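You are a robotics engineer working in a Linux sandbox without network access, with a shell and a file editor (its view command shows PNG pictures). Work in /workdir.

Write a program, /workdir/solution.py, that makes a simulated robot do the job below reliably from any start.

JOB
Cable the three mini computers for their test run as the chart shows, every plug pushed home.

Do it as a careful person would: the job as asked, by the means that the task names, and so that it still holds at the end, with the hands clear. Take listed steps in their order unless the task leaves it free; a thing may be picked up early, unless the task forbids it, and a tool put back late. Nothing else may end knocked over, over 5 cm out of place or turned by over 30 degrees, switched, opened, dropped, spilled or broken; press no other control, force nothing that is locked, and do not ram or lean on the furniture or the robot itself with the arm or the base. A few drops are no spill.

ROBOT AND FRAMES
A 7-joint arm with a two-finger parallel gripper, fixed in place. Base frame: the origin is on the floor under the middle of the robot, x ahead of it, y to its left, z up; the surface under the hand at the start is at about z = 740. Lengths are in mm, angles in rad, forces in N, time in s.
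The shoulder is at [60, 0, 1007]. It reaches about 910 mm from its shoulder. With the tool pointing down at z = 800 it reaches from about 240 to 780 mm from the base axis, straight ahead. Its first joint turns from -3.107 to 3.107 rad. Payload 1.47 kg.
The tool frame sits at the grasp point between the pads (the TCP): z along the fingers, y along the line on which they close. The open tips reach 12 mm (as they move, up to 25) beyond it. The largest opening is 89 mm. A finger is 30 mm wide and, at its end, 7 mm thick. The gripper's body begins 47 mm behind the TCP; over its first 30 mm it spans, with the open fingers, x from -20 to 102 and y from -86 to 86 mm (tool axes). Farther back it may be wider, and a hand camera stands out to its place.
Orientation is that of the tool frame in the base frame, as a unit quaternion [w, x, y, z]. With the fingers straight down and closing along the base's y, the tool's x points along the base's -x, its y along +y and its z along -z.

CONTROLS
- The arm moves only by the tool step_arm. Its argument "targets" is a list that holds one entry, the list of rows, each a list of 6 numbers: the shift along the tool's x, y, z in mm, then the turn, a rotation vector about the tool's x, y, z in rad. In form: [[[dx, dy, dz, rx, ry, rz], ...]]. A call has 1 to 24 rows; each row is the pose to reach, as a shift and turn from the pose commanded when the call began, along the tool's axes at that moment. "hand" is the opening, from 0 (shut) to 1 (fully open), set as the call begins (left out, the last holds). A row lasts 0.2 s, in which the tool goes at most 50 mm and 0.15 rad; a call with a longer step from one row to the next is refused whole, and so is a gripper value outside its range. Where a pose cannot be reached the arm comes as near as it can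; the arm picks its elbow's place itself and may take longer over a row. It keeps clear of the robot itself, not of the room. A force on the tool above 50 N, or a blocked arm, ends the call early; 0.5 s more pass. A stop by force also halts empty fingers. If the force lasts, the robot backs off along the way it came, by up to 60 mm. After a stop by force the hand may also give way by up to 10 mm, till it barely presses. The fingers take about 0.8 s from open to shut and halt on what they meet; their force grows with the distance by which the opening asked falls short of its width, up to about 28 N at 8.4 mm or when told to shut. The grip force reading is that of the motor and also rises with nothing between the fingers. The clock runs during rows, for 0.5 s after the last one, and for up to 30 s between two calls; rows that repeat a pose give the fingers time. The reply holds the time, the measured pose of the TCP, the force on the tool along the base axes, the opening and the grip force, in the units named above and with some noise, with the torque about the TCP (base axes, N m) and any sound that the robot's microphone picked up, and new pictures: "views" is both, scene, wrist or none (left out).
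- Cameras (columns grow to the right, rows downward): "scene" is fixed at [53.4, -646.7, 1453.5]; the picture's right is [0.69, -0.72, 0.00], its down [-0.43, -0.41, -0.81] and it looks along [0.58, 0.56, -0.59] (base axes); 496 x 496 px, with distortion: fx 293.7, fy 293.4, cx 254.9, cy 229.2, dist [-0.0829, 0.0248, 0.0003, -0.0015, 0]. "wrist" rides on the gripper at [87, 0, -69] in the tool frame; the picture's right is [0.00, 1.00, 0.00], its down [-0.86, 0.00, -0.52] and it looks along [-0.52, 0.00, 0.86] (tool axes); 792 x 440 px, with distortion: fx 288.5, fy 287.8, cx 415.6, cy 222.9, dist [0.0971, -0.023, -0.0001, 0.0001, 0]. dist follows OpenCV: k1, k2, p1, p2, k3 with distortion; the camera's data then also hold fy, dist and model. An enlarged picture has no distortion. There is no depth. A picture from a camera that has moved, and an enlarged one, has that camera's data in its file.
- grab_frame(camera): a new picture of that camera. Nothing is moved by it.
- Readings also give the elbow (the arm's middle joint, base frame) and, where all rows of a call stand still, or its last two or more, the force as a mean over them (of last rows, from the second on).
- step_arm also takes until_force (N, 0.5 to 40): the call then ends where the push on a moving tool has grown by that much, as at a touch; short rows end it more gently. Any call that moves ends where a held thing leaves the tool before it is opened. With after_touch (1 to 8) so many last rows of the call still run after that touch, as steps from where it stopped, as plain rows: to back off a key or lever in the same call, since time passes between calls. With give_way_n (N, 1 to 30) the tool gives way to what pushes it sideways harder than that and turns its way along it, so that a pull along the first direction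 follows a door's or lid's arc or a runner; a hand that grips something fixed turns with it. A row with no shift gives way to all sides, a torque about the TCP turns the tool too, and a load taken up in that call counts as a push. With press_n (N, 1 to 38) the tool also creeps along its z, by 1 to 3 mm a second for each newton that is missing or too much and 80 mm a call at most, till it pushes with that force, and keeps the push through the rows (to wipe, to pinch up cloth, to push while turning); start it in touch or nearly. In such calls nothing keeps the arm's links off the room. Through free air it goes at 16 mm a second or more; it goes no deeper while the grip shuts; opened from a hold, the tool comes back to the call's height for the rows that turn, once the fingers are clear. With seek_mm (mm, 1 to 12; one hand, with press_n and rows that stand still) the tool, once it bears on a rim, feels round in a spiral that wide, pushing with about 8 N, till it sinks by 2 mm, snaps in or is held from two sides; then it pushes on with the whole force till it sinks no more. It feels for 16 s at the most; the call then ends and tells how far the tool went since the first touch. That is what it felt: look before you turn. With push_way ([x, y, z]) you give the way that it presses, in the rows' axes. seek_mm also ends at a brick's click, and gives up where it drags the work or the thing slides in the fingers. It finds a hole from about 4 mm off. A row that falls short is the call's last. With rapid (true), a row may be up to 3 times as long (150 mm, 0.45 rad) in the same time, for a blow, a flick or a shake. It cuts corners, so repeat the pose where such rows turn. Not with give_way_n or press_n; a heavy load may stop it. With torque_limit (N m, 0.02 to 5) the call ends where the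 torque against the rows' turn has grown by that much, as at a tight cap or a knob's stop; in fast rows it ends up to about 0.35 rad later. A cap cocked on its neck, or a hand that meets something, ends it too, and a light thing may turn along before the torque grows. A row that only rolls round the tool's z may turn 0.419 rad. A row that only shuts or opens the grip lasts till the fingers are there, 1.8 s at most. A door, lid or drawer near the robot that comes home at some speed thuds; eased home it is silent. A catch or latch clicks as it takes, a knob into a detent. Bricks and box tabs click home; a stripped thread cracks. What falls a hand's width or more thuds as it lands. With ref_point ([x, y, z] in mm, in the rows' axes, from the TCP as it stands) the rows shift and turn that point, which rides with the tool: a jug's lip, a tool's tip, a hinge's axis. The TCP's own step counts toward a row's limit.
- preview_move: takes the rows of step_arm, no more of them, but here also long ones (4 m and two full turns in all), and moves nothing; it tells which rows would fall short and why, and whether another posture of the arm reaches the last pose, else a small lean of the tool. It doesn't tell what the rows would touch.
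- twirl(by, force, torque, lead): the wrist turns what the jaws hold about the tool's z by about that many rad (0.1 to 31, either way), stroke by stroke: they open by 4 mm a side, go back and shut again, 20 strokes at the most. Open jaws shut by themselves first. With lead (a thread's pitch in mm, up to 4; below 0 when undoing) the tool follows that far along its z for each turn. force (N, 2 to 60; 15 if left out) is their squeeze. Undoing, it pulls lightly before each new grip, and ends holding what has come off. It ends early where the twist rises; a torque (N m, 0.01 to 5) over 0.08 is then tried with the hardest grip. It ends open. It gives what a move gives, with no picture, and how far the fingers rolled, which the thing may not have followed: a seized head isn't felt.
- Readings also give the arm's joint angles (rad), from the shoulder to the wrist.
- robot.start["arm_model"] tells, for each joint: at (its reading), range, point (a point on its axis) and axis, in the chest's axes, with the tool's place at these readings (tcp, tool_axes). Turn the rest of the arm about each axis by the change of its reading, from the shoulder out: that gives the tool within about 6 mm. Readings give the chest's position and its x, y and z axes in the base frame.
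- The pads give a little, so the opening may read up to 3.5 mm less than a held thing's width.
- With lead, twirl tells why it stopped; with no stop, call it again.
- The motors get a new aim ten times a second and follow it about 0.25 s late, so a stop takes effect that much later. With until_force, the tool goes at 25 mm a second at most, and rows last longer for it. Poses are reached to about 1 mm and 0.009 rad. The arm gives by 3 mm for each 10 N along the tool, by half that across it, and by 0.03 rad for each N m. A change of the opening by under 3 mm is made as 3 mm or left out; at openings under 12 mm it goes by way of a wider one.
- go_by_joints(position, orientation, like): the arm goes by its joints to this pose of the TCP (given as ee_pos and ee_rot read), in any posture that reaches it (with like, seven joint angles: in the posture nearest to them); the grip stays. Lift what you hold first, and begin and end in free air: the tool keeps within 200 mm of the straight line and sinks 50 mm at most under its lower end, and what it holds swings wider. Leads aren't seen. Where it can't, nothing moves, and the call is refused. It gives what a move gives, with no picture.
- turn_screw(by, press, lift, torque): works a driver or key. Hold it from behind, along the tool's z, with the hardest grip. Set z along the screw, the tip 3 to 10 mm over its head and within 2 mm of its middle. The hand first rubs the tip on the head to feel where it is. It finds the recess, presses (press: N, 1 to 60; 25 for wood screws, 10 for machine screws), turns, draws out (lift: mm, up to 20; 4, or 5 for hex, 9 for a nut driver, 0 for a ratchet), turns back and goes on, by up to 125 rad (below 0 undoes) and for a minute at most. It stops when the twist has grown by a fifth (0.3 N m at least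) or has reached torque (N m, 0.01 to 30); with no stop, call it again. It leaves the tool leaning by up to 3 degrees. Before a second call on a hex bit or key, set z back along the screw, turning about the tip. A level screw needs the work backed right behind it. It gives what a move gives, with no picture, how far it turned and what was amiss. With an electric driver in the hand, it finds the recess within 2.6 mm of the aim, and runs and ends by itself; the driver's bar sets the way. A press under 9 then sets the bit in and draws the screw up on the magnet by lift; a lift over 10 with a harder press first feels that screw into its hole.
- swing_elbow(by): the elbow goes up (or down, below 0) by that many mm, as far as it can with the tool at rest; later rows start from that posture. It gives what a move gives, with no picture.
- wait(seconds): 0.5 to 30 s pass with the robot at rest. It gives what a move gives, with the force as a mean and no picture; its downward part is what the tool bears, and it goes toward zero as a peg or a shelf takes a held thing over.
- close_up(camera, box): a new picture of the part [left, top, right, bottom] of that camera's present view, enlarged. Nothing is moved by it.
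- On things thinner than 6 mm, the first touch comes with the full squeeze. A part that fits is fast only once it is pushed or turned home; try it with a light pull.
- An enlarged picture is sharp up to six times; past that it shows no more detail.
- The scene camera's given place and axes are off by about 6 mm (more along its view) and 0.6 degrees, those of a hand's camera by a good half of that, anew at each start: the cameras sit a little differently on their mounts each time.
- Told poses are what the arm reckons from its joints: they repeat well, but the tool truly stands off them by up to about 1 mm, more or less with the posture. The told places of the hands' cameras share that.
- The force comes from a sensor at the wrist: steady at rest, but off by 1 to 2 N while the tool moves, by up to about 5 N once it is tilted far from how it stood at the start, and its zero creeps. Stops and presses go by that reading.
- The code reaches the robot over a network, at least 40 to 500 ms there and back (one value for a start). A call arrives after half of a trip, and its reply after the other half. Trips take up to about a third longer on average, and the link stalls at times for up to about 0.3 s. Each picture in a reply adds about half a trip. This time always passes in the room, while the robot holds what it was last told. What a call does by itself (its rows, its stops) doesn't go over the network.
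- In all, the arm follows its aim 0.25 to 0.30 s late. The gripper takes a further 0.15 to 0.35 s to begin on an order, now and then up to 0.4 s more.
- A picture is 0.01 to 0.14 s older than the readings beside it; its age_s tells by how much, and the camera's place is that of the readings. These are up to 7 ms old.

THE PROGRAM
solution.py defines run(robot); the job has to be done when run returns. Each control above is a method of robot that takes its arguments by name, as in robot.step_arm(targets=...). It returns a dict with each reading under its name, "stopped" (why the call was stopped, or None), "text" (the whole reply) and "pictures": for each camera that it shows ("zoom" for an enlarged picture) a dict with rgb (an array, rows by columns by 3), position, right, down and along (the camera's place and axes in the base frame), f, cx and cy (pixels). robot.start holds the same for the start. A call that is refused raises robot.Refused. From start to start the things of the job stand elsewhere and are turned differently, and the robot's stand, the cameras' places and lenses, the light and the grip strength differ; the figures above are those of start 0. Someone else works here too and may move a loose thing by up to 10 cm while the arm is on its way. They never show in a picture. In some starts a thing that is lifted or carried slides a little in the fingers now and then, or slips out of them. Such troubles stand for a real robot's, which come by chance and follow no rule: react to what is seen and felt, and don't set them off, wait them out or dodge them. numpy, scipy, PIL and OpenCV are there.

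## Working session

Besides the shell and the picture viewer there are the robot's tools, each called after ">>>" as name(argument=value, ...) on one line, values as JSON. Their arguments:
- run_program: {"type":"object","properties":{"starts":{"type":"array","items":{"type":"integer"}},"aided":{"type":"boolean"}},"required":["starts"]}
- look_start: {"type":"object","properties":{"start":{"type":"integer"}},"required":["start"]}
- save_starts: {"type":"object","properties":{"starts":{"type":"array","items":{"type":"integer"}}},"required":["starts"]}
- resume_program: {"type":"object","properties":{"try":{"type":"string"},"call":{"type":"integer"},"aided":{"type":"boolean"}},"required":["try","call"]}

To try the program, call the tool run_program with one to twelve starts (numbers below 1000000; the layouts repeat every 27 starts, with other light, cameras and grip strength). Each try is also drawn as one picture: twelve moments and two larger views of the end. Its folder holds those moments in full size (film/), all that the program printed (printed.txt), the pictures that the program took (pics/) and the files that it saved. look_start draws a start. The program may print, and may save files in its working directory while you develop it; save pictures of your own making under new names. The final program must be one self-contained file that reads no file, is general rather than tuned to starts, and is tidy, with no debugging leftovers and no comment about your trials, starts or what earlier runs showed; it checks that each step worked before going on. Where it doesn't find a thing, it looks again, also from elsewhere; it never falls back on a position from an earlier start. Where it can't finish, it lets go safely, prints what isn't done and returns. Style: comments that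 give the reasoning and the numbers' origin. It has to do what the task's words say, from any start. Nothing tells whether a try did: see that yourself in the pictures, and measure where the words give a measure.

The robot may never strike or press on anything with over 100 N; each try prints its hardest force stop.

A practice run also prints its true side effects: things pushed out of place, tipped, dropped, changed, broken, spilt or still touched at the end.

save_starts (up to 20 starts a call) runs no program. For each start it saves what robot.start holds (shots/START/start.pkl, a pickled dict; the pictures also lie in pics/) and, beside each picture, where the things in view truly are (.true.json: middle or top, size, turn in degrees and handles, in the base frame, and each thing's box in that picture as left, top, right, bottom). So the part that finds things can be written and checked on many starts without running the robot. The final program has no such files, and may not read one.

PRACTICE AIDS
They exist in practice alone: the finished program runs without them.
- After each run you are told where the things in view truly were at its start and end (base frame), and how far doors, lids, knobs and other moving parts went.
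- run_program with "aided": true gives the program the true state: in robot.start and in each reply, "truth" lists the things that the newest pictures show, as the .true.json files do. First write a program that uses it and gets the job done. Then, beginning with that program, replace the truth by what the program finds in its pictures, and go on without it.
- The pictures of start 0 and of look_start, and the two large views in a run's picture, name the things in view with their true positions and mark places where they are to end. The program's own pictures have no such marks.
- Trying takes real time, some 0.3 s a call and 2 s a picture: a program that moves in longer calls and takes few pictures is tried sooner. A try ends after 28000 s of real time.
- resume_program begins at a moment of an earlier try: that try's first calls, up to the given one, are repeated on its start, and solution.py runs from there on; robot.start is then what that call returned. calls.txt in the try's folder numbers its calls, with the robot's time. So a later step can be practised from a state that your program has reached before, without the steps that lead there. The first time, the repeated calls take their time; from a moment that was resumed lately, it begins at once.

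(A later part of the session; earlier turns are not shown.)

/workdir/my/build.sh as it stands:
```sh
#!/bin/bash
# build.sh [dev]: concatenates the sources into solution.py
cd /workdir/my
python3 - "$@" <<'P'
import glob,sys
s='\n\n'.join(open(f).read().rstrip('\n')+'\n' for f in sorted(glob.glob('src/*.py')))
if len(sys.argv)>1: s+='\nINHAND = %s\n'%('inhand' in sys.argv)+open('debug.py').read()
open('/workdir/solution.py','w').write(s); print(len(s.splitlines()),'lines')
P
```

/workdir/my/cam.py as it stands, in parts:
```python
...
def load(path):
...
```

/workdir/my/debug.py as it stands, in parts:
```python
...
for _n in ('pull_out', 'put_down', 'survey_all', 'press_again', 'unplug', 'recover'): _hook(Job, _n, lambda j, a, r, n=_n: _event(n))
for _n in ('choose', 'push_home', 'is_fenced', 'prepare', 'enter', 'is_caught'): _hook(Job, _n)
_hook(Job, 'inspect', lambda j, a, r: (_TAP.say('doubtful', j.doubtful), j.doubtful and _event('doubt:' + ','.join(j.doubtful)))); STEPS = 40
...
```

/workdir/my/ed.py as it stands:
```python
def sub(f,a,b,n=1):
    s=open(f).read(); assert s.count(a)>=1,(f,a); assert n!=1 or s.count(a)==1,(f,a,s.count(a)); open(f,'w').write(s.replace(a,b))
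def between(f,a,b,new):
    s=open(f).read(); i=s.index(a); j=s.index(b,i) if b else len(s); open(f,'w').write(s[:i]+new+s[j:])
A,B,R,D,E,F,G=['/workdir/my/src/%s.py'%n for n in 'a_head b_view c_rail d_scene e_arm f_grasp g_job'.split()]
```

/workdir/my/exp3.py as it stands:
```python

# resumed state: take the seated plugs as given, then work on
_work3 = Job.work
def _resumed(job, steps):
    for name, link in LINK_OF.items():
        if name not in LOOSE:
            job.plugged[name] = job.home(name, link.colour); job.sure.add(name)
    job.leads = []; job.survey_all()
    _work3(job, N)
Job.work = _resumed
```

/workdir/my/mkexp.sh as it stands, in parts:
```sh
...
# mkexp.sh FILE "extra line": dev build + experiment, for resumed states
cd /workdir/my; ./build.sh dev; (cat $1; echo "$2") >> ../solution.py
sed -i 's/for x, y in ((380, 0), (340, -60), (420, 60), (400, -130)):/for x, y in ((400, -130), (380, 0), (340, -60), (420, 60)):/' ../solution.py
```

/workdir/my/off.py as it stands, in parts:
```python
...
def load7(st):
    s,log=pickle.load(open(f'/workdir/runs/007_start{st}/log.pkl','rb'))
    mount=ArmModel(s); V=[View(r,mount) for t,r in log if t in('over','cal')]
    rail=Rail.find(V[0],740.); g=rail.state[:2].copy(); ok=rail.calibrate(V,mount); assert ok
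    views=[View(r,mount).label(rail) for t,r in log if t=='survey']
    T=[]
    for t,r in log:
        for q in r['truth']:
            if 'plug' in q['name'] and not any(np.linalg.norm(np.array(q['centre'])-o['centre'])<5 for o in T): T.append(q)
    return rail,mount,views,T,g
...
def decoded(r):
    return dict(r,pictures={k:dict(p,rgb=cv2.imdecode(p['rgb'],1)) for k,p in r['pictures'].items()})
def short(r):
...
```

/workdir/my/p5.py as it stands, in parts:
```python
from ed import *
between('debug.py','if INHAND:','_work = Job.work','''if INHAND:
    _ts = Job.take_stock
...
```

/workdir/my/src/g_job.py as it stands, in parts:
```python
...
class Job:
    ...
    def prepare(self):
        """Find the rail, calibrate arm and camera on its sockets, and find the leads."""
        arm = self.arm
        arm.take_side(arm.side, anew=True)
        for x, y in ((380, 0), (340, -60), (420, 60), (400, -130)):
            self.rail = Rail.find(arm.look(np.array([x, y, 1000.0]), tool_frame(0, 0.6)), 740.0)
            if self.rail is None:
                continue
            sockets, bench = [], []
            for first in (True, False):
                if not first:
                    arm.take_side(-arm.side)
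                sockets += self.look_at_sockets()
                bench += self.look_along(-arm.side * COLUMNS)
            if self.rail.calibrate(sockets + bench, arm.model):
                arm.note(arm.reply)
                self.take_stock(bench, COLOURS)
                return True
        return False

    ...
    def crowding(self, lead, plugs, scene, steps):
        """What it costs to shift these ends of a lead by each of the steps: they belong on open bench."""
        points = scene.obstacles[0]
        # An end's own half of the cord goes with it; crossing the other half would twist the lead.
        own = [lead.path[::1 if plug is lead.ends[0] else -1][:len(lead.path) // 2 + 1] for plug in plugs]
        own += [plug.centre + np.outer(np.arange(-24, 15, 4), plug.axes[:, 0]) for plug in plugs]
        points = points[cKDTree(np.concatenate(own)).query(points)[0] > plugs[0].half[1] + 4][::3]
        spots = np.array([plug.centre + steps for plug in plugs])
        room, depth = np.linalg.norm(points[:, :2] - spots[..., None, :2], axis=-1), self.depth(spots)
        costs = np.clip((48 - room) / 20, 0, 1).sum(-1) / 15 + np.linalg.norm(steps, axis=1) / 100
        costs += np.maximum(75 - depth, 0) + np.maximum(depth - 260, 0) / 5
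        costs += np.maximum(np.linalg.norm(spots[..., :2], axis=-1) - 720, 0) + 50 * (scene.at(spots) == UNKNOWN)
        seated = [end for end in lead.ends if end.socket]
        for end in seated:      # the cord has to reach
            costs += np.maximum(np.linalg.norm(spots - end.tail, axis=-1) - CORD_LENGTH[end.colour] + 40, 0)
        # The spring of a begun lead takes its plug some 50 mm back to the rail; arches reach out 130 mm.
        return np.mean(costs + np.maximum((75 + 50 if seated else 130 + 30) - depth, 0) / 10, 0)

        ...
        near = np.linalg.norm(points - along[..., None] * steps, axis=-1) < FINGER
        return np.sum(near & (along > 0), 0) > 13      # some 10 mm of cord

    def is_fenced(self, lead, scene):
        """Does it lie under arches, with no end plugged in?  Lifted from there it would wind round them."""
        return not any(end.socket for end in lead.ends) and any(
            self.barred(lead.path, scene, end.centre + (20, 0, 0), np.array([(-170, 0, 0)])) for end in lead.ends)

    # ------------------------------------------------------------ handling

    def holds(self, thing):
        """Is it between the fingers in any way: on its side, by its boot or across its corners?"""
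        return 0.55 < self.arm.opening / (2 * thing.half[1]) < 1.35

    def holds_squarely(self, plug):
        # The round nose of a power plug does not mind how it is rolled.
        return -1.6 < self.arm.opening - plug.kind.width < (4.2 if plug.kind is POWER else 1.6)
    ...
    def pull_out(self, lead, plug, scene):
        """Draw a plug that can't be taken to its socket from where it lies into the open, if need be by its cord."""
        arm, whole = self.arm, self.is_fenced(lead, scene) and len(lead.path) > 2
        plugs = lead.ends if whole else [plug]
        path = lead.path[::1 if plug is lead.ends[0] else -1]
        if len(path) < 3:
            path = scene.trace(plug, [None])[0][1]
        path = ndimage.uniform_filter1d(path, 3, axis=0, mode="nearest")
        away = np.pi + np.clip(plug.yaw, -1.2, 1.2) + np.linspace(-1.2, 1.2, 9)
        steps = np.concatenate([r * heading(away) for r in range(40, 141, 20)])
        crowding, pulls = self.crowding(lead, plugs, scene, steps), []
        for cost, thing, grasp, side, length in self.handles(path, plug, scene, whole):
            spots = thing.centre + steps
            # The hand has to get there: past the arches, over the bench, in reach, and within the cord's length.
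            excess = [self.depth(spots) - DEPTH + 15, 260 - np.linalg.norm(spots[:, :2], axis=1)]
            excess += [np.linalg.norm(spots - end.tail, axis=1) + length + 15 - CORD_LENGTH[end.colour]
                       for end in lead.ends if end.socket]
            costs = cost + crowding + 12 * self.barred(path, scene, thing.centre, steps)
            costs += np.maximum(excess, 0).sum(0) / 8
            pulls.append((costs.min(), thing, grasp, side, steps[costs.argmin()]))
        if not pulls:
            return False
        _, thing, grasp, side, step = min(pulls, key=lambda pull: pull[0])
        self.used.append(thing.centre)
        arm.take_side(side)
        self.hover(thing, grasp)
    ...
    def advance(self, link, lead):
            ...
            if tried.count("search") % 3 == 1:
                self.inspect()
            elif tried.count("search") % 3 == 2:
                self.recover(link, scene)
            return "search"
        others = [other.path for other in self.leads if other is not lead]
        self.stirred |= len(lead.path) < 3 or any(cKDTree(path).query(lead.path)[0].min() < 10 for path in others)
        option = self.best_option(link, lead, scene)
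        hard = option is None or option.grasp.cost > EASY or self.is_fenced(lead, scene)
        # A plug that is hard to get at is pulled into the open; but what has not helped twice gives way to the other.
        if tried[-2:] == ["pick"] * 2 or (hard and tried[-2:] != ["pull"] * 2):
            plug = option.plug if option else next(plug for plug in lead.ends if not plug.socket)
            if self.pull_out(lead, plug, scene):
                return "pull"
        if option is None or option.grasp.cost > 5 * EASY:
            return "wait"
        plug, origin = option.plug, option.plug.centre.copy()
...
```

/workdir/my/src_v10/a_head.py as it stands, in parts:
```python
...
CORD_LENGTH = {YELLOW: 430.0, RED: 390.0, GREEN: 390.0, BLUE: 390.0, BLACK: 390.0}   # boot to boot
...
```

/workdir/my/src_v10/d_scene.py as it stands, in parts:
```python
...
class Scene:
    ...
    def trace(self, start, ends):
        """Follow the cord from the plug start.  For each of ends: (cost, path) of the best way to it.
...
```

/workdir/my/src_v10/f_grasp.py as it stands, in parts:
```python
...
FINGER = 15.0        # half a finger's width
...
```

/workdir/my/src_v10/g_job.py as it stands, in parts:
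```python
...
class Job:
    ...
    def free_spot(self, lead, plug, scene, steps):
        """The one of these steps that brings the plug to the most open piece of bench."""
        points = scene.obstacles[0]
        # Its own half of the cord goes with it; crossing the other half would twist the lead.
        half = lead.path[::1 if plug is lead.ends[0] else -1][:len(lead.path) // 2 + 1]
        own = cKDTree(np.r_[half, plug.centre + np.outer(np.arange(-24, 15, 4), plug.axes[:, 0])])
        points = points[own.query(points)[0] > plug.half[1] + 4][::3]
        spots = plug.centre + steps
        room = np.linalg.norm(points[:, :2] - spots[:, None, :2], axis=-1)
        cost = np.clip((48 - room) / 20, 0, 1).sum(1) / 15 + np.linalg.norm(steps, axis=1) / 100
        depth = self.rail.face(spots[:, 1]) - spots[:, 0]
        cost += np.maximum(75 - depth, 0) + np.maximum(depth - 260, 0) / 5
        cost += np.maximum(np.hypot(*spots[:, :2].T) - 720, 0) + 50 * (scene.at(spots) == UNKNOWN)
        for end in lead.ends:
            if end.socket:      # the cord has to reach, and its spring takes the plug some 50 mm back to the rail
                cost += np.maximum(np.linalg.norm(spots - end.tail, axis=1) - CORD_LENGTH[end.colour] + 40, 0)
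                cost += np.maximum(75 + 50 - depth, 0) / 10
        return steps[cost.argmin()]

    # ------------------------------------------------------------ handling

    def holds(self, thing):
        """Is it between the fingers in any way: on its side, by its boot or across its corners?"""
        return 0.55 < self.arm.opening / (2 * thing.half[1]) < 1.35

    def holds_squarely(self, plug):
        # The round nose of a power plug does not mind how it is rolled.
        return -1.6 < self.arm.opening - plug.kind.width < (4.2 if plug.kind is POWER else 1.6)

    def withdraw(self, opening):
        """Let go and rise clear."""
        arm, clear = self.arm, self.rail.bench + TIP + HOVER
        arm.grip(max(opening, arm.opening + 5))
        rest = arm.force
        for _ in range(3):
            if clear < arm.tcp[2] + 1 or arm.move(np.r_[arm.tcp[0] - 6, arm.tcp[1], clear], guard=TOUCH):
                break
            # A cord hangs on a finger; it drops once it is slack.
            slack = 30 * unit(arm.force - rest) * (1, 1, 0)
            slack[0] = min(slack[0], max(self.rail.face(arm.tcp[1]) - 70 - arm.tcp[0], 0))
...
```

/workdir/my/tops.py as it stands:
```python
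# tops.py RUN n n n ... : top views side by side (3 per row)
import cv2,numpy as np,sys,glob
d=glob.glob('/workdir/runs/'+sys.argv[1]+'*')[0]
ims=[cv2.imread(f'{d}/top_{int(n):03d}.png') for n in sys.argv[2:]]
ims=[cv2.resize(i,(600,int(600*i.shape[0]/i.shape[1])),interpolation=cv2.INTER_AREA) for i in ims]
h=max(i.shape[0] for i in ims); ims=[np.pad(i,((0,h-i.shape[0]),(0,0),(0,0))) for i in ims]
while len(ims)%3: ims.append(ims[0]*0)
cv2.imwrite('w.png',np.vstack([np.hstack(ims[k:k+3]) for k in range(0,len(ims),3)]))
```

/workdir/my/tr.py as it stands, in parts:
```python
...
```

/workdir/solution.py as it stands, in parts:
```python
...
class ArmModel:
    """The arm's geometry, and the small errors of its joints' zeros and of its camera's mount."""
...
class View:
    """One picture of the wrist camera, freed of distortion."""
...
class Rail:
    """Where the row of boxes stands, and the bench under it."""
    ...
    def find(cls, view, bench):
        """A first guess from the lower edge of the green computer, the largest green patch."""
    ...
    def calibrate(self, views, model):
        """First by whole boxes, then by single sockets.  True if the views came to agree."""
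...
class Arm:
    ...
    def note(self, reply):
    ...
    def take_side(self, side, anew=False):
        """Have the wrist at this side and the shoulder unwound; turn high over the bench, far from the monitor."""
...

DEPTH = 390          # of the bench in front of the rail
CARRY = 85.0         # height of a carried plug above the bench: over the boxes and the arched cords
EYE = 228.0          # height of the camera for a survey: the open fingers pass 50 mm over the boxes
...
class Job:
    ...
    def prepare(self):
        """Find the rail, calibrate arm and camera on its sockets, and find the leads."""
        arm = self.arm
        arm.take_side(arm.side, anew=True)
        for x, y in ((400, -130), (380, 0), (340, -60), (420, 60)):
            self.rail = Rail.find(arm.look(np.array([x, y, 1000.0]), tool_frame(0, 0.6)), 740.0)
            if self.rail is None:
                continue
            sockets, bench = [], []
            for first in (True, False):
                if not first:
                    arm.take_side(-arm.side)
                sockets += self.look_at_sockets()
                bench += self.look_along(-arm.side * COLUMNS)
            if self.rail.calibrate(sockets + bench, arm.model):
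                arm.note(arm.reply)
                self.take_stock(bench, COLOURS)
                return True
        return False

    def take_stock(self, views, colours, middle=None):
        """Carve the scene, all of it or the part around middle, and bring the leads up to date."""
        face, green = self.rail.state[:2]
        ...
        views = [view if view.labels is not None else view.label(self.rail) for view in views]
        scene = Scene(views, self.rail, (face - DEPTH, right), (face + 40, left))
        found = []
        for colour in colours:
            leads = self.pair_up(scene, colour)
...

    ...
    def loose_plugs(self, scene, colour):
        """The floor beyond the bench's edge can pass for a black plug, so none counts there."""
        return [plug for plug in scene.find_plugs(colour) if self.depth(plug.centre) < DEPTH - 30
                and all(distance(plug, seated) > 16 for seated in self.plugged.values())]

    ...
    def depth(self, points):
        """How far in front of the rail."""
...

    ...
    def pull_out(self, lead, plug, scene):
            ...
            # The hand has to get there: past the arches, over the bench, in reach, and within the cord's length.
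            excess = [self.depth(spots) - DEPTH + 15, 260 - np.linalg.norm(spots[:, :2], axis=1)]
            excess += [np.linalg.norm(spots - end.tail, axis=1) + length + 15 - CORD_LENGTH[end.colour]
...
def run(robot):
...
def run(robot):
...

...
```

```bash
cd /workdir/my && python tr.py 028_start92 0 101 all | cut -c1-175 | awk 'NR<=42 || /limit|calibrate|prepare/'
```

```text
#1 1378s {hand: 1.0} [381.1, -150.6, 1001.1] F [-0.8, 0.1, -0.2] op 88.7 j -0.209 2.772
#2 1379s go_b {} [380.2, -79.9, 1000.2] F [-0.8, -0.1, -0.4] op 88.7 j -0.164 2.93
#3 1381s {hand: 1.0} [400.4, -130.5, 999.6] F [-0.4, 0.6, -0.6] op 88.7 j -0.155 2.684
#4 1384s {hand: 1.0} [580.5, -225.9, 899.0] F [-0.7, 0.4, -0.4] op 88.7 j 0.127 2.073
#5 1388s {hand: 1.0} [616.8, -261.3, 912.2] F [-0.7, 0.0, -0.4] op 88.7 j -0.113 1.567
#6 1391s {hand: 1.0} [643.1, -224.5, 922.3] F [-1.0, 0.1, -0.3] op 88.7 j 0.127 2.52
#7 1394s {hand: 1.0} [606.8, -278.3, 900.9] F [-0.5, 0.2, -0.4] op 88.7 j -0.227 2.039
#8 1397s {hand: 1.0} [607.6, -172.6, 901.2] F [-0.9, 0.3, -0.5] op 88.7 j 0.82 2.946
#9 1400s {hand: 1.0} [551.7, -450.3, 903.2] F [-0.9, 0.1, -0.3] op 88.7 j -0.316 2.11
#10 1403s {hand: 1.0} [392.4, -510.2, 880.6] F [-1.2, -0.1, -0.2] op 88.7 j -0.387 1.969
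#11 1406s {hand: 1.0} [392.1, -365.1, 879.5] F [-1.2, 0.0, -0.1] op 88.7 j 0.094 2.166
#12 1409s {hand: 1.0} [596.8, -304.8, 879.5] F [-1.0, -0.5, 0.0] op 88.7 j -0.066 2.429
#13 1412s {hand: 1.0} [596.8, -160.5, 880.1] F [-1.2, -0.1, 0.0] op 88.7 j 0.3 2.606
#14 1415s {hand: 1.0} [392.2, -220.4, 880.2] F [-1.3, -0.3, -0.1] op 88.7 j 0.548 2.628
#15 1417s {hand: 1.0} [379.2, -150.4, 1000.5] F [-1.5, -0.2, 0.0] op 88.7 j 0.599 3.016
#16 1425s go_b {} [380.0, 79.8, 999.8] F [-1.1, 0.1, -0.3] op 88.7 j 0.15 -2.936
#17 1428s {hand: 1.0} [581.2, 105.0, 899.0] F [-0.6, 0.4, -0.6] op 88.7 j 0.07 -2.557
#18 1431s {hand: 1.0} [616.8, 140.5, 912.5] F [-0.9, 0.4, -0.4] op 88.7 j 0.178 -1.866
#19 1434s {hand: 1.0} [643.0, 104.6, 922.9] F [-1.0, 0.2, -0.2] op 88.7 j -0.052 -2.876
#20 1436s {hand: 1.0} [607.4, 51.7, 902.0] F [-0.8, 0.2, -0.5] op 88.7 j -1.264 -2.96
#21 1440s {hand: 1.0} [607.3, 157.3, 901.8] F [-1.1, 0.6, -0.6] op 88.7 j -0.337 -2.063
#22 1443s {hand: 1.0} [597.4, 269.9, 879.3] F [-1.1, -0.1, 0.0] op 88.7 j -0.113 -2.384
#23 1446s {hand: 1.0} [392.5, 208.8, 879.1] F [-1.2, -0.2, -0.1] op 88.7 j -0.967 -2.37
#24 1449s {hand: 1.0} [391.9, 62.1, 880.5] F [-1.3, -0.2, 0.1] op 88.7 j -1.56 -2.47
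#25 1452s {hand: 1.0} [597.4, 124.4, 879.5] F [-1.3, 0.0, -0.1] op 88.7 j -0.525 -2.539
#26 1456s {hand: 1.0} [594.8, -36.3, 879.9] F [-0.9, -0.2, 0.0] op 88.7 j -0.852 -2.597
#27 1459s {hand: 1.0} [386.6, -107.1, 880.6] F [-1.1, -0.3, -0.2] op 88.7 j -2.073 -2.681
calibrate(22 views, <<run_path>.ArmModel object at 0x7f4ca66) -> False
#28 1462s {hand: 1.0} [380.6, 0.2, 1000.0] F [-0.6, 0.6, -0.6] op 88.7 j -2.498 -2.492
#29 1465s {hand: 1.0} [579.8, 102.6, 897.5] F [-0.6, 0.1, -0.5] op 88.7 j -1.874 -2.878
#30 1468s {hand: 1.0} [616.2, 138.0, 911.9] F [-1.0, 0.3, -0.3] op 88.7 j -1.934 -2.281
#31 1472s {hand: 1.0} [642.6, 101.7, 922.5] F [-0.9, 0.2, -0.2] op 88.7 j -2.723 -3.056
#32 1473s {hand: 1.0} [636.1, 92.2, 945.6] F [-1.1, 0.1, -0.8] op 88.7 j -2.93 -3.065 REACH
#33 1476s {hand: 1.0} [606.1, 155.0, 901.4] F [-0.9, 0.5, -0.2] op 88.7 j -2.243 -2.421
#34 1479s {hand: 1.0} [596.3, 267.1, 879.2] F [-1.2, 0.0, 0.0] op 88.7 j -2.442 -2.892
#35 1482s {hand: 1.0} [390.8, 206.9, 879.7] F [-1.1, -0.4, 0.0] op 88.7 j -2.039 -2.731
#36 1485s {hand: 1.0} [391.5, 58.5, 879.6] F [-1.1, -0.1, 0.1] op 88.7 j -2.168 -2.855
#37 1488s {hand: 1.0} [596.4, 121.9, 879.0] F [-1.1, -0.1, -0.1] op 88.7 j -2.704 -3.063
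#38 1492s {hand: 1.0} [594.0, -38.5, 880.1] F [-1.0, -0.2, -0.1] op 88.7 j -3.058 -3.061
#39 1496s {hand: 1.0} [386.6, -111.1, 879.6] F [-1.0, -0.1, 0.1] op 88.7 j -2.45 -2.944
#40 1498s {hand: 1.0} [379.3, -111.7, 1000.3] F [-1.1, -0.1, -0.1] op 88.7 j -2.433 -2.787
#41 1505s go_b {} [380.0, -79.9, 999.6] F [-0.9, -0.3, -0.1] op 88.7 j -0.155 2.937
calibrate(22 views, <<run_path>.ArmModel object at 0x7f4ca66) -> False
#54 1545s {hand: 1.0} [776.8, -134.0, 994.2] F [-5.2, 0.7, -1.7] op 88.7 j -0.063 2.707  @ 12: the force on the tool passed its limit at 
#78 1611s {u: 8, hand: 1.0} [755.3, 24.4, 1025.2] F [-37.3, -0.5, -17.4] op 88.7 j -0.084 -3.025 REACH @ 9: the force on the tool passed its limit at  
calibrate(22 views, <<run_path>.ArmModel object at 0x7f4ca66) -> False
prepare() -> False
```

```bash
cd /workdir/my && python tr.py 027_start92 1 28 all | grep -o "j [-0-9.]* " | tr -d 'j\n'; echo; python tr.py 028_start92 42 56 all | cut -c1-120; sed -n 10,150p src/c_rail.py; sed -n 85,152p src/a_head.py
```

```text
 -0.74  -0.721  -0.154  -0.216  -0.323  -0.457  -0.166  -0.525  0.663  -0.428  -0.476  -0.079  -0.182  0.145  0.279  0.284  0.337  0.168  0.101  0.267  -0.002  -1.164  -0.197  -0.03  -0.792  -1.621  -0.422  -0.733 
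#42 1508s {hand: 1.0} [579.6, -227.3, 897.9] F [-0.5, 0.6, -0.2] op 88.7 j -0.194 2.138
#43 1511s {hand: 1.0} [616.9, -263.6, 912.2] F [-0.6, 0.2, -0.3] op 88.7 j -0.333 1.651
#44 1514s {hand: 1.0} [642.8, -228.3, 922.6] F [-1.0, 0.1, -0.2] op 88.7 j -0.075 2.621
#45 1517s {hand: 1.0} [606.2, -280.4, 901.3] F [-0.4, 0.3, -0.1] op 88.7 j -0.417 2.105
#46 1520s {hand: 1.0} [606.7, -175.9, 902.0] F [-0.8, 0.4, -0.1] op 88.7 j 0.813 2.923
#47 1523s {hand: 1.0} [549.9, -453.0, 903.5] F [-0.9, -0.1, -0.1] op 88.7 j -0.321 2.105
#48 1526s {hand: 1.0} [391.0, -513.6, 879.9] F [-1.3, -0.3, -0.1] op 88.7 j -0.396 1.96
#49 1529s {hand: 1.0} [391.2, -368.5, 880.0] F [-1.5, -0.2, 0.2] op 88.7 j 0.089 2.155
#50 1532s {hand: 1.0} [596.5, -309.0, 880.5] F [-1.2, -0.2, -0.2] op 88.7 j -0.079 2.421
#51 1536s {hand: 1.0} [596.7, -163.4, 880.5] F [-1.4, -0.1, 0.0] op 88.7 j 0.3 2.597
#52 1539s {hand: 1.0} [391.3, -222.7, 880.0] F [-1.3, -0.2, 0.1] op 88.7 j 0.559 2.62
calibrate(22 views, <<run_path>.ArmModel object at 0x7f4ca66) -> False
#53 1542s {hand: 1.0} [340.7, -60.3, 999.8] F [-0.2, 0.3, -0.8] op 88.7 j -0.127 2.932
#54 1545s {hand: 1.0} [776.8, -134.0, 994.2] F [-5.2, 0.7, -1.7] op 88.7 j -0.063 2.707  @ 12: the force on the tool pas
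#55 1546s {hand: 1.0} [776.8, -134.0, 994.2] F [-4.8, 0.7, -1.6] op 88.7 j -0.063 2.705   
#56 1548s {u: 8, hand: 1.0} [777.0, -133.8, 994.5] F [-4.1, 1.2, 0.3] op 88.7 j -0.061 2.709  @ 1: FORCE 


def mouth_distance(kind, y, z):
    """Signed distance from the rim of a socket."""
    if kind is POWER:
        return np.hypot(y, z) - kind.mouth[0]
    return np.maximum(abs(y) - kind.mouth[0], abs(z) - kind.mouth[1])


def match_face(view, centre, distance, span, rim_only):
    """Find sockets (given as distances from their rims) near centre: (likeness, place)."""
    half_z, half_y = (np.array(distance.shape) - 1) * FACE_STEP / 2
    ends = centre + np.outer((-1, 1), (0, half_y - 4, 0))
    rays = ends - view.position
    # Range squared over depth is the blur across the face: beyond 650 over two mm per pixel.
    if (np.sum(rays ** 2, 1) > 650 * rays[:, 0]).any():
        return 0.0, centre
    if not view.sample(view.inside.astype(np.uint8), ends[None]).all():
        return 0.0, centre
    y, z = face_grid(half_y + span, half_z + span)
    image = view.sample(view.rgb, centre + np.stack([0 * y, y, z], -1)).max(-1).astype(np.float32)
    if rim_only:     # on the dark boxes only the bright rim stands out
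        model = np.exp(-(distance / 0.8) ** 2 / 2).astype(np.float32)
        image = cv2.GaussianBlur(image, (0, 0), 0.7)
        model, image = (a - cv2.GaussianBlur(a, (0, 0), 3) for a in (model, image))
    else:
        model = cv2.GaussianBlur(np.clip(distance / FACE_STEP + 0.5, 0, 1).astype(np.float32), (0, 0), 1.5)
    score = cv2.matchTemplate(image, model, cv2.TM_CCOEFF_NORMED)
    j, i = np.unravel_index(score.argmax(), score.shape)
    if not (0 < j < score.shape[0] - 1 and 0 < i < score.shape[1] - 1):
        return 0.0, centre
    shift = [k + 0.5 * (a - c) / (a - 2 * b + c - 1e-9)
             for k, (a, b, c) in ((i, score[j, i - 1:i + 2]), (j, score[j - 1:j + 2, i]))]
    return score[j, i], centre + np.r_[0, np.array(shift) * FACE_STEP - span]


class Rail:
    """Where the row of boxes stands, and the bench under it."""
    ENDS = -353.0, 445.0     # of the rail, from the green computer
    DEPTH = 405.0    # from the sockets to the bench's front edge

    def __init__(self, x, y, bench):
        # Middle of the green computer's sockets, the rail's slopes in x and z, each box's own shift.
        self.state = np.r_[x, y, bench + SOCKET_HEIGHT, np.zeros(2 + len(BOXES))]
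        self.bench = bench

    @classmethod
    def find(cls, view, bench):
        """A first guess from the lower edge of the green computer, the largest green patch."""
        hue, saturation, _ = cv2.split(cv2.cvtColor(view.rgb, cv2.COLOR_RGB2HSV))
        green = ((hue > 45) & (hue < 85) & (saturation > 90) & view.unhidden()).astype(np.uint8)
        count, patches, stats, _ = cv2.connectedComponentsWithStats(
            cv2.morphologyEx(green, cv2.MORPH_OPEN, np.ones((7, 7), np.uint8)))
        for k in 1 + np.argsort(-stats[1:count, cv2.CC_STAT_AREA])[:3]:
            points = view.at_height(np.argwhere(patches == k)[:, ::-1], bench + SOCKET_HEIGHT + BOX_BOTTOM)
            x = np.percentile(points[:, 0], 1)
            edge = points[points[:, 0] < x + 15, 1]
            if 85 < np.ptp(edge) < 150:      # the box is 116 wide
                return cls(x, (edge.min() + edge.max()) / 2, bench)
        return None

    def place(self, box, along):
        x, y, z, slope_x, slope_z = self.state[:5]
        shift = self.state[5 + list(BOXES).index(box)]
        return np.array([x + slope_x * along, y + along + shift, z + slope_z * along])

    def socket(self, name):
        return self.place(*SOCKETS[name][:2])

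    def face(self, y):
        return self.state[0] + self.state[3] * (y - self.state[1])

    def covers(self, points, margin):
        """Are these points in the rail or its boxes, or nearer to them than margin?"""
        along = points[..., 1] - self.state[1]
        return ((points[..., 0] > self.face(points[..., 1]) - margin) & (points[..., 2] < self.state[2] + BOX_TOP + margin)
                & (along > self.ENDS[0] - margin) & (along < self.ENDS[1] + margin))

    def shell(self):
        """Points on the front, top and right end of the rail; its foot runs on past the hub."""
        along, heights = np.arange(*self.ENDS, 4), (2, 8, 14, 25, 38, 50, 62, 74)
        hub_end = BOXES["HUB"][0] - 60
        points = np.concatenate([part.reshape(-1, 3) for part in (
            lattice((0,), along, heights), lattice((12, 24, 36, 48, 60), along[::2], (74,)),
            lattice(np.arange(4, 60, 4), (self.ENDS[0], hub_end), heights))])
        points = points[(points[:, 1] >= hub_end) | (points[:, 2] <= 25)] + (0, self.state[1], self.bench)
        points[:, 0] += self.face(points[:, 1])
        return points

    def sight_socket(self, view, name, span):
        """Where this view shows the socket on the face, or None."""
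        box, _, kind = SOCKETS[name]
        dark = box in ("MONITOR", "NETWORK")
        likeness, place = match_face(view, self.socket(name), mouth_distance(kind, *face_grid(11, 8)), span, dark)
        return place if likeness > (0.45 if dark else 0.7) else None

    def sight_box(self, view, box, span):
        middle, row = BOXES[box]
        y, z = face_grid(50, 9)
        distance = np.min([mouth_distance(kind, y - PITCH * (1 - i), z) for i, (_, kind) in enumerate(row)], 0)
        likeness, place = match_face(view, self.place(box, middle), distance, span, False)
        return place if likeness > 0.55 else None

    def adjust(self, sightings, model):
        """Fit the rail and the arm's errors together to the sightings; the median miss in px."""
        # Joints err by a few mrad, the mount by some 4 mm and 0.4 degrees; the boxes are clamped, and level.
        spread = np.r_[[0.003] * 7, [4] * 3, [0.008] * 3, 30, 30, 10, 0.02, 0.0002, [0.3] * len(BOXES)]
        expected = np.r_[np.zeros(13), self.state[:3], np.zeros(len(self.state) - 3)]

        def misses(x):
            model.errors, self.state = x[:13].copy(), x[13:].copy()
            out = []
            for view, seen in sightings.items():
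                view.correct(model)
                out += [view.project(self.place(box, along)) - pixel for box, along, pixel in seen]
            return np.ravel(out)

        best = least_squares(lambda x: np.r_[misses(x) / 0.4, (x - expected) / spread],
                             np.r_[model.errors, self.state], loss="soft_l1", x_scale=spread).x
        return np.median(abs(misses(best)))

    def calibrate(self, views, model):
        """First by whole boxes, then by single sockets.  True if the views came to agree."""
        for span in (16, 4, 2.5):
            sightings = {}
            for view in views:
                view.correct(model)
                if span > 10:
                    seen = [(box, BOXES[box][0], self.sight_box(view, box, span))
                            for box in ("RED", "GREEN", "BLUE", "HUB")]
                else:
                    seen = [(s.box, s.along, self.sight_socket(view, name, span)) for name, s in SOCKETS.items()]
                sightings[view] = [(box, along, view.project(p)) for box, along, p in seen if p is not None]
            if sum(len(seen) > 0 for seen in sightings.values()) < 4:
                return False
            miss = self.adjust(sightings, model)
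        self.bench = self.state[2] - SOCKET_HEIGHT
        return miss < 0.5




def tool_frame(yaw=0.0, tilt=0.0, roll=0.0, flipped=False):
    """Fingers down and tilted forward, with the camera behind them or, flipped, ahead of them."""
    return frame(yaw, tilt, roll) @ np.diag([1.0, -1.0, -1.0] if flipped else [-1.0, 1.0, -1.0])


def turn(rotation_vector):
    return Rotation.from_rotvec(rotation_vector).as_matrix()


def told_pose(reply):
    w, x, y, z = reply["ee_rot"]
    return np.array(reply["ee_pos"], float), Rotation.from_quat([x, y, z, w]).as_matrix()


def lattice(*axes):
    return np.stack(np.meshgrid(*axes, indexing="ij"), -1)


class ArmModel:
    """The arm's geometry, and the small errors of its joints' zeros and of its camera's mount."""

    def __init__(self, start):
        model = start["arm_model"]
        chest, origin = np.array(start["chest axes"]).T, np.array(start["chest position"])
        self.zero = np.array(model["at"])
        self.limits = np.array(model["range"]).T
        self.points = np.array(model["point"]) @ chest.T + origin
        self.axes = unit(np.array(model["axis"]) @ chest.T)
        self.tcp, self.tool = chest @ model["tcp"] + origin, chest @ np.array(model["tool_axes"]).T
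        self.errors = np.zeros(13)   # seven joints; the camera's shift and turn in the tool's axes

    def forward(self, joints):
        """The tool's place and axes, and its shift and turn per radian of each joint."""
        axes, shift, points, spins = np.eye(3), np.zeros(3), [], []
        for point, axis, step in zip(self.points, self.axes, turn(self.axes * (joints - self.zero)[:, None])):
            points.append(axes @ point + shift)
            spins.append(axes @ axis)
            shift, axes = shift + axes @ (point - step @ point), axes @ step
        tcp = axes @ self.tcp + shift
        return tcp, axes @ self.tool, np.c_[np.cross(spins, tcp - np.array(points)), spins].T

    def inverse(self, tcp, tool, joints):
        """Joint angles near the given ones that reach the pose, or None."""
        low, high = self.limits[0] + 0.08, self.limits[1] - 0.08
        scale = np.array([1, 1, 1, 200, 200, 200])     # a radian counts as 200 mm
        joints = np.array(joints, float)
        for _ in range(60):
            place, axes, jacobian = self.forward(joints)
            miss = np.r_[tcp - place, Rotation.from_matrix(tool @ axes.T).as_rotvec()] * scale
            if np.linalg.norm(miss) < 0.3:
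                return joints
            jacobian = jacobian * scale[:, None]
            for _ in range(3):
                step = jacobian.T @ np.linalg.solve(jacobian @ jacobian.T + 25 * np.eye(6), miss)
                stuck = ((joints <= low) & (step < 0)) | ((joints >= high) & (step > 0))
                if not stuck.any():
                    break
                jacobian[:, stuck] = 0
            joints = np.clip(joints + step * min(1, 0.3 / (abs(step).max() + 1e-9)), low, high)
        return None

    def true_pose(self, told, jacobian):
        error = jacobian @ self.errors[:7]
        return told[0] + error[:3], turn(error[3:]) @ told[1]
```

```bash
cd /workdir/my && grep -n "DEPTH" src/*.py && python - <<'E'
exec(open('ed.py').read())
sub(R,'''            if 85 < np.ptp(edge) < 150:      # the box is 116 wide
''','''            # The box is 116 wide and within reach; the green labels on the wall chart seem to lie far beyond.
            if 85 < np.ptp(edge) < 150 and 480 < x < 740:
''')
sub(G,'''        arm.take_side(arm.side, anew=True)
        for x, y in ((380, 0), (340, -60), (420, 60), (400, -130)):
''','''        for x, y in ((380, 0), (340, -60), (420, 60), (400, -130)):
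            arm.model.errors[:] = 0
            arm.take_side(arm.side, anew=True)
''')
sub(G,'''DEPTH = 390          # of the bench in front of the rail
''','')
sub(G,'(face - DEPTH, right)','(face - Rail.DEPTH, right)')
sub(G,'< DEPTH - 30','< Rail.DEPTH - 45')
sub(G,'self.depth(spots) - DEPTH + 15','self.depth(spots) - Rail.DEPTH + 30')
E
cat > mkres.py <<'E'
# mkres.py RUN "LOOSE names comma separated" N : build for resuming RUN, with its own calibration injected
exec(open('/workdir/my/off.py').read())
import subprocess
d=glob.glob('/workdir/runs/'+sys.argv[1]+'*')[0]
f=open(d+'/log.pkl','rb'); rs=[]
while len([r for r in rs if r['pictures'].get('wrist')])<24:
    n,kw,r=pickle.load(f)
    for p in r['pictures'].values(): p['rgb']=cv2.imdecode(p['rgb'],1)
    rs.append(r)
m=ArmModel(rs[0]); V=[View(r,m) for r in rs[1:] if r['pictures'].get('wrist')]
rail=Rail.find(V[0],740.); print(rail.calibrate(V[1:],m), rail.state)
subprocess.run(['./build.sh','dev'])
open('/workdir/solution.py','a').write(open('exp3.py').read()+f'''
LOOSE={sys.argv[2].split(',')!r}; N={sys.argv[3]}
def _prep(job):
    job.rail=Rail(0,0,{rail.bench}); job.rail.state=np.array({rail.state.tolist()}); job.arm.model.errors=np.array({m.errors.tolist()})
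    job.arm.note(job.arm.reply); job.arm.take_side(job.arm.side, anew=True); return True
Job.prepare=_prep
''')
E
python mkres.py 027_start92 "GREEN 12V,HUB B" 10
```

```text
src/b_view.py:67:        on_bench = usable & (ground[..., 0] > rail.face(0) - rail.DEPTH)
src/c_rail.py:49:    DEPTH = 405.0    # from the sockets to the bench's front edge
src/g_job.py:3:DEPTH = 390          # of the bench in front of the rail
src/g_job.py:102:        scene = Scene(views, self.rail, (face - DEPTH, right), (face + 40, left))
src/g_job.py:122:        return [plug for plug in scene.find_plugs(colour) if self.depth(plug.centre) < DEPTH - 30
src/g_job.py:599:            excess = [self.depth(spots) - DEPTH + 15, 260 - np.linalg.norm(spots[:, :2], axis=1)]
1748 lines
True [680.12 -91.36 786.44  -0.    -0.    -0.06  -0.11   0.09  -0.04   0.13  -0.  ]
```

>>> resume_program(try="027_start92", call=590)

```text
start 92: the program ran to its end; ended at 1748 s after 130 calls; force stops 0; side effects: none; picture: runs/029_start92/film.png
truly, at the start (base frame, mm): yellow video lead middle [389.0, 256.0, 743.0]; yellow video plug middle [516.0, 229.0, 746.0], turned -111.0 degrees; yellow video plug middle [500.0, 190.0, 746.0], turned -111.0 degrees; red network lead middle [464.0, 153.0, 743.0]; red network plug middle [584.0, 169.0, 746.0], turned -92.0 degrees; red network plug middle [582.0, 127.0, 746.0], turned -92.0 degrees; green network lead middle [407.0, 40.0, 743.0]; green network plug middle [528.0, 35.0, 746.0], turned -103.0 degrees; green network plug middle [519.0, -6.0, 746.0], turned -103.0 degrees; blue network lead middle [412.0, -105.0, 743.0]; blue network plug middle [532.0, -99.0, 746.0], turned -97.0 degrees; blue network plug middle [527.0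, -140.0, 746.0], turned -97.0 degrees; black power lead middle [490.0, -157.0, 743.0]; black power plug middle [609.0, -152.0, 746.0], turned -125.0 degrees; black power plug middle [585.0, -186.0, 746.0], turned -125.0 degrees; black power lead middle [444.0, -230.0, 745.0]
truly, at the end (base frame, mm): yellow video lead middle [590.0, 92.0, 778.0]; yellow video plug middle [665.0, 275.0, 788.0], turned -89.0 degrees; yellow video plug middle [665.0, -91.0, 788.0], turned -92.0 degrees; red network lead middle [554.0, 135.0, 764.0]; red network plug middle [667.0, 198.0, 788.0], turned -90.0 degrees; red network plug middle [667.0, 71.0, 788.0], turned -90.0 degrees; green network lead middle [563.0, 54.0, 765.0]; green network plug middle [667.0, 162.0, 788.0], turned -90.0 degrees; green network plug middle [667.0, -55.0, 787.0], turned -91.0 degrees; blue network lead middle [586.0, -28.0, 774.0]; blue network plug middle [667.0, 126.0, 788.0], turned -89.0 degrees; blue network plug middle [667.0, -182.0, 788.0], turned -91.0 degrees; black power lead middle [571.0, -254.0, 770.0]; black power plug middle [665.0, -128.0, 788.0], turned -90.0 degrees; black power plug middle [665.0, -350.0, 788.0], turned -90.0 degrees; black power lead middle [588.0, -158.0, 772.0]
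calls 130 clock 1747.5 survey_all@16 pull_out@33 pull_out@50 flip@100 END snaps=2@123 black:A6,B6,C760
```

```bash
cd /workdir/my && python tr.py 029_start92 22 52 x | cut -c1-170 | head -50; python tops.py 029_start92 022 039 056; python mkres.py 027_start92 "GREEN 12V" 10;  python tr.py 027_start92 630 636 all | cut -c1-100
```

```text
take_stock(6 views, (6), -169.09) -> (scene, (Lead(<black [ 609.1 -151.7  745.4] y-35 p0 r0 s0.64 > <black [ 585.5 -186.   745.4] y-35 p0 r-0 s0.87 > n79)))
option  (3.24, <black [ 585.5 -186.   745.4] y-35 p0 r-0 s0.87 >, HUB B, 1, <grasp c2.3 b6 (2.5, 2.5) t0.08  e[ 17. -17.]>)
is_fenced(Lead(<black [ 609.1 -151.7  745.4] y-35 p0 r0 s0.64 > <black [ 585.5 -186.   745.4] y-35 p0 r-0 s0.87 > n79), scene) -> True
is_fenced(Lead(<black [ 609.1 -151.7  745.4] y-35 p0 r0 s0.64 > <black [ 585.5 -186.   745.4] y-35 p0 r-0 s0.87 > n79), scene) -> True
#26 1464s {hand: (0.28)} [411.1, -174.6, 846.2] F [-0.9, 0.3, -0.2] op 24.5 j 1.22 2.384
#27 1468s {u: 5.0} [416.3, -177.0, 782.2] F [-1.0, 0.3, -0.3] op 24.5 j 1.018 2.309
#28 1470s {u: 4} [416.6, -177.3, 766.6] F [-0.9, 0.2, -0.4] op 24.5 j 0.965 2.281
#29 1472s {hand: 0.0} [416.8, -176.9, 766.2] F [-0.8, 0.0, -0.2] op 4.1 j 0.965 2.281
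take(<black [ 418.9 -178.   741.7] y-24 p-0 r0 s0.00 >, <grasp c-0.9 b0 (10, 10) t0.08  e[0. 0.]>) -> ([-0.2 -0.  24.8], 0.08, False)
#30 1473s {u: 5.0} [416.7, -176.9, 774.3] F [-1.0, 0.2, -0.7] op 3.7 j 0.99 2.297
#31 1477s {u: 5.0} [321.5, -146.3, 774.1] F [-0.8, 0.1, -0.1] op 3.7 j 1.384 2.22
#32 1479s {hand: 0.18} [321.7, -146.4, 774.2] F [-1.0, 0.1, -0.2] op 15.6 j 1.384 2.22
#33 1483s {u: 5.0} [315.4, -146.5, 860.0] F [-0.7, 0.0, -0.3] op 15.6 j 1.599 2.332
pull_out(Lead(<black [ 513.7 -121.   745.4] y-35 p0 r0 s0.64 > <black [ 490.1 -155.3  745.4] y-35 p0 r-0 s0.87 > n79), <black [ 490.1 -155.3  745.4] y-35 p0 r-0 s0.87 >, 
#35 1489s go_b {} [379.8, -80.1, 1000.4] F [-0.8, 0.3, -0.3] op 88.7 j -0.147 2.941
take_stock(6 views, (6), -138.15) -> (scene, (Lead(<black [ 507.7 -139.6  745.4] y-46 p-0 r-0 s0.94 > <black [ 486.4 -185.3  745.4] y-44 p0 r-0 s0.93 > n79)))
option  (2.98, <black [ 507.7 -139.6  745.4] y-46 p-0 r-0 s0.94 >, GREEN 12V, -1, <grasp c0.2 b6 (5, 5) t0.08  e[0. 0.]>)
is_fenced(Lead(<black [ 507.7 -139.6  745.4] y-46 p-0 r-0 s0.94 > <black [ 486.4 -185.3  745.4] y-44 p0 r-0 s0.93 > n79), scene) -> True
is_fenced(Lead(<black [ 507.7 -139.6  745.4] y-46 p-0 r-0 s0.94 > <black [ 486.4 -185.3  745.4] y-44 p0 r-0 s0.93 > n79), scene) -> True
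#43 1512s {hand: (0.28)} [325.4, -102.6, 845.8] F [-1.1, 0.1, -0.2] op 24.8 j -0.314 2.889
#44 1515s {u: 5.0} [331.6, -103.6, 781.6] F [-1.0, 0.1, -0.2] op 24.8 j -0.297 2.862
#45 1518s {u: 4} [333.3, -103.9, 766.1] F [-0.6, 0.0, 0.3] op 24.8 j -0.283 2.843  @ 8: FORCE
#46 1520s {hand: 0.0} [333.2, -103.9, 766.1] F [-0.9, 0.1, 0.1] op 3.7 j -0.283 2.843
take(<black [ 334.3 -103.9  741.7] y-6 p-0 r0 s0.00 >, <grasp c-1.0 b0 (10, 10) t0.08  e[0. 0.]>) -> ([ 1.1  0.  24.7], 0.08, False)
#47 1521s {u: 5.0} [332.8, -103.9, 774.2] F [-1.0, 0.2, -0.4] op 3.7 j -0.293 2.852
#48 1524s {u: 5.0} [304.4, -50.8, 773.5] F [-0.8, 0.2, -0.2] op 3.7 j -0.264 2.964
#49 1525s {hand: 0.18} [304.7, -50.9, 773.6] F [-0.8, 0.3, -0.3] op 15.6 j -0.262 2.964
#50 1529s {u: 5.0} [298.9, -50.6, 859.3] F [-0.9, -0.1, -0.3] op 15.6 j -0.354 2.906
pull_out(Lead(<black [479.  -86.5 745.4] y-46 p-0 r-0 s0.94 > <black [ 457.7 -132.2  745.4] y-44 p0 r-0 s0.93 > n79), <black [479.  -86.5 745.4] y-46 p-0 r-0 s0.94 >, sce
1748 lines
True [680.12 -91.36 786.44  -0.    -0.    -0.06  -0.11   0.09  -0.04   0.13  -0.  ]
#630 1479s {} [658.4, -349.3, 808.2] F [-20.1, -0.9, -0.5] op 11.9 j -0.211 2.363
push_home([1. 0. 0.], [-0.7  0.1 -0.1]) -> True
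#631 1481s {} [658.0, -349.2, 807.5] F [-1.0, -0.4, -0.8] op 11.9 j -0.206 2.334
insert([-6.6 -0.  21.6], 0.08, False), HUB B) -> True
#632 1483s {hand: 0.22} [658.0, -349.2, 807.5] F [-0.8, 0.0, -0.3] op 20.1 j -0.206 2.334
#633 1485s {u: 5.0} [651.6, -349.7, 843.2] F [-0.6, 0.3, -0.4] op 20.1 j -0.197 2.337
#634 1486s {hand: 1.0} [651.4, -350.5, 872.7] F [-0.8, 0.1, -0.1] op 88.7 j -0.202 2.349
choose() -> (GREEN 12V-HUB B, Lead(<black [ 609.1 -151.6  745.4] y-35 p0 r0 s0.61 > <black [ 666.3 -
#635 1489s {hand: 1.0} [636.5, -92.7, 877.9] F [-1.2, 0.1, -0.1] op 88.7 j 0.262 2.742
#636 1491s {hand: 1.0} [501.4, -16.7, 900.5] F [-1.2, -0.3, -0.1] op 88.7 j 0.646 2.889[ WARN:0@0.008] global loadsave.cpp:275 findDecoder imread_('/workdir/runs/029_start92/top_022.png'): can't open/read file: check file path/integrity
[ WARN:0@0.008] global loadsave.cpp:275 findDecoder imread_('/workdir/runs/029_start92/top_039.png'): can't open/read file: check file path/integrity
Traceback (most recent call last):
  File "/workdir/my/tops.py", line 5, in <module>
    ims=[cv2.resize(i,(600,int(600*i.shape[0]/i.shape[1])),interpolation=cv2.INTER_AREA) for i in ims]
                                   ^^^^^^^
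AttributeError: 'NoneType' object has no attribute 'shape'
```

```bash
cd /workdir/my && ls ../runs/029_start92 | grep top_ | tr '\n' ' '; python tops.py 029_start92 $(ls ../runs/029_start92 | grep top_ | sed 's/top_//;s/.png//' | sort -n | sed -n '2,4p')
```

```text
top_016.png top_024.png top_041.png top_056.png top_089.png 
```

View /workdir/my/w.png

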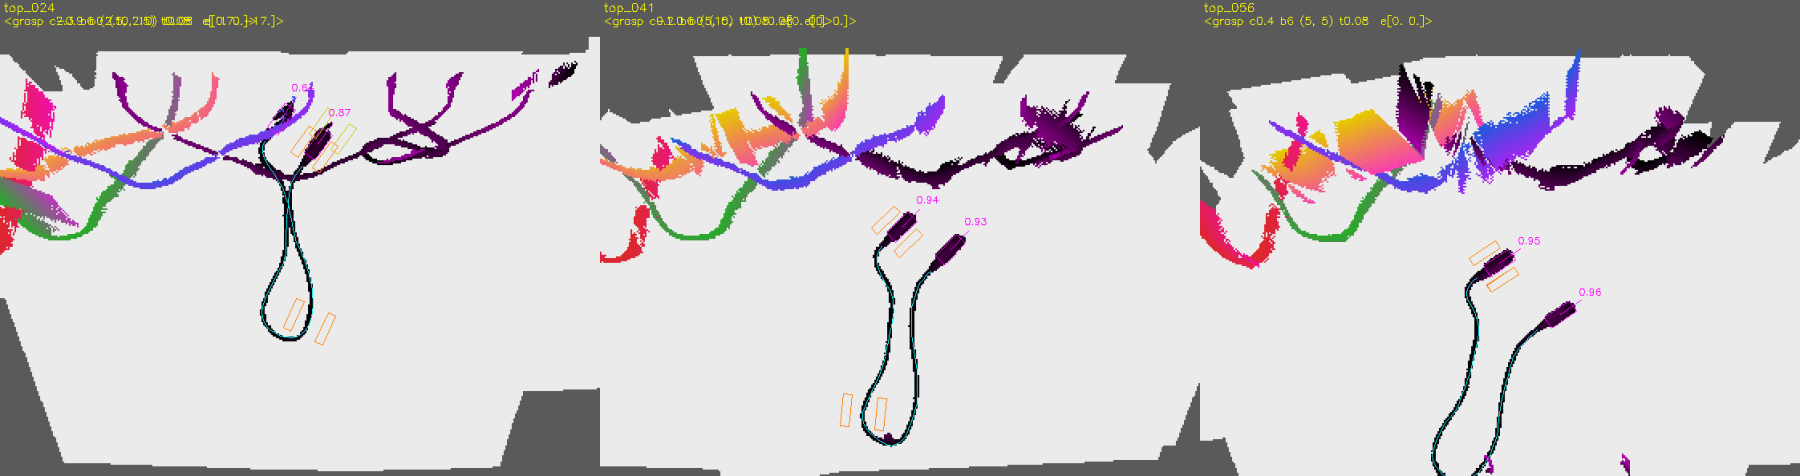

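```bash
cd /workdir/my && python - <<'E'
exec(open('ed.py').read())
between(G,'''        seated = [end for end in lead.ends if end.socket]
        for end in seated:''','''    # ------------------------------------------------------------ handling''','''        for end in lead.ends:
            if end.socket:      # the cord has to reach, and its spring takes the plug some 50 mm back to the rail
                costs += np.maximum(np.linalg.norm(spots - end.tail, axis=-1) - CORD_LENGTH[end.colour] + 40, 0)
                costs += np.maximum(75 + 50 - depth, 0) / 10
        return np.mean(costs + [4 * self.fenced(lead, scene, places) for places in spots], 0)

    def barred(self, lead, scene, starts, steps):
        """For each of these steps from its start: is an arched cord of another lead in the way?"""
        points = scene.obstacles[0][::3]
        points = points[(points[:, 2] > self.rail.bench + 18) & (cKDTree(lead.path).query(points)[0] > 10)
                        & (cKDTree([end.centre for end in lead.ends]).query(points)[0] > 25)]
        points, steps = (points[:, None] - starts)[..., :2], np.array(steps)[..., :2]
        along = np.clip(np.sum(points * steps, -1) / np.sum(steps ** 2, -1), 0, 1)
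        near = np.linalg.norm(points - along[..., None] * steps, axis=-1) < FINGER
        return np.sum(near & (along > 0), 0) > 13      # some 10 mm of cord

    def fenced(self, lead, scene, places):
        """Would a plug at these places lie under an arch, or between it and the rail?"""
        return self.barred(lead, scene, places + (15, 0, 0), (-150, 0, 0)) & (self.depth(places) < 220)

    def is_buried(self, lead, scene):
        """Does it lie under arches, with no end plugged in?  Lifted from there it would wind round them."""
        loose = np.array([end.centre for end in lead.ends if not end.socket])
        return len(loose) == 2 and bool(self.plugged) and self.fenced(lead, scene, loose).any()

''')
between(G,'''        arm, whole = self.arm, self.is_fenced''','''        away = ''','''        arm, whole = self.arm, self.is_buried(lead, scene) and len(lead.path) > 2
        plugs = lead.ends if whole else [plug]
        order = 1 if plug is lead.ends[0] else -1
        path = lead.path[::order] if len(lead.path) > 2 else scene.trace(plug, [None])[0][1]
        path = ndimage.uniform_filter1d(path, 3, axis=0, mode="nearest")
        lead = lead._replace(path=path[::order])
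''')
sub(G,'''            excess = [self.depth(spots) - Rail.DEPTH + 30, 260 - np.linalg.norm(spots[:, :2], axis=1)]''','''            outmost = path[self.depth(path).argmax()] + steps if whole else spots
            excess = [self.depth(outmost) - Rail.DEPTH + 30, 260 - np.linalg.norm(spots[:, :2], axis=1)]''')
sub(G,'self.barred(path, scene, thing.centre, steps)','self.barred(lead, scene, thing.centre, steps)')
sub(G,'or self.is_fenced(lead, scene)','or self.is_buried(lead, scene)')
sub('debug.py',"'is_fenced'","'is_buried'")
E
python mkres.py 027_start92 "GREEN 12V" 10
```

```text
1754 lines
True [680.12 -91.36 786.44  -0.    -0.    -0.06  -0.11   0.09  -0.04   0.13  -0.  ]
```

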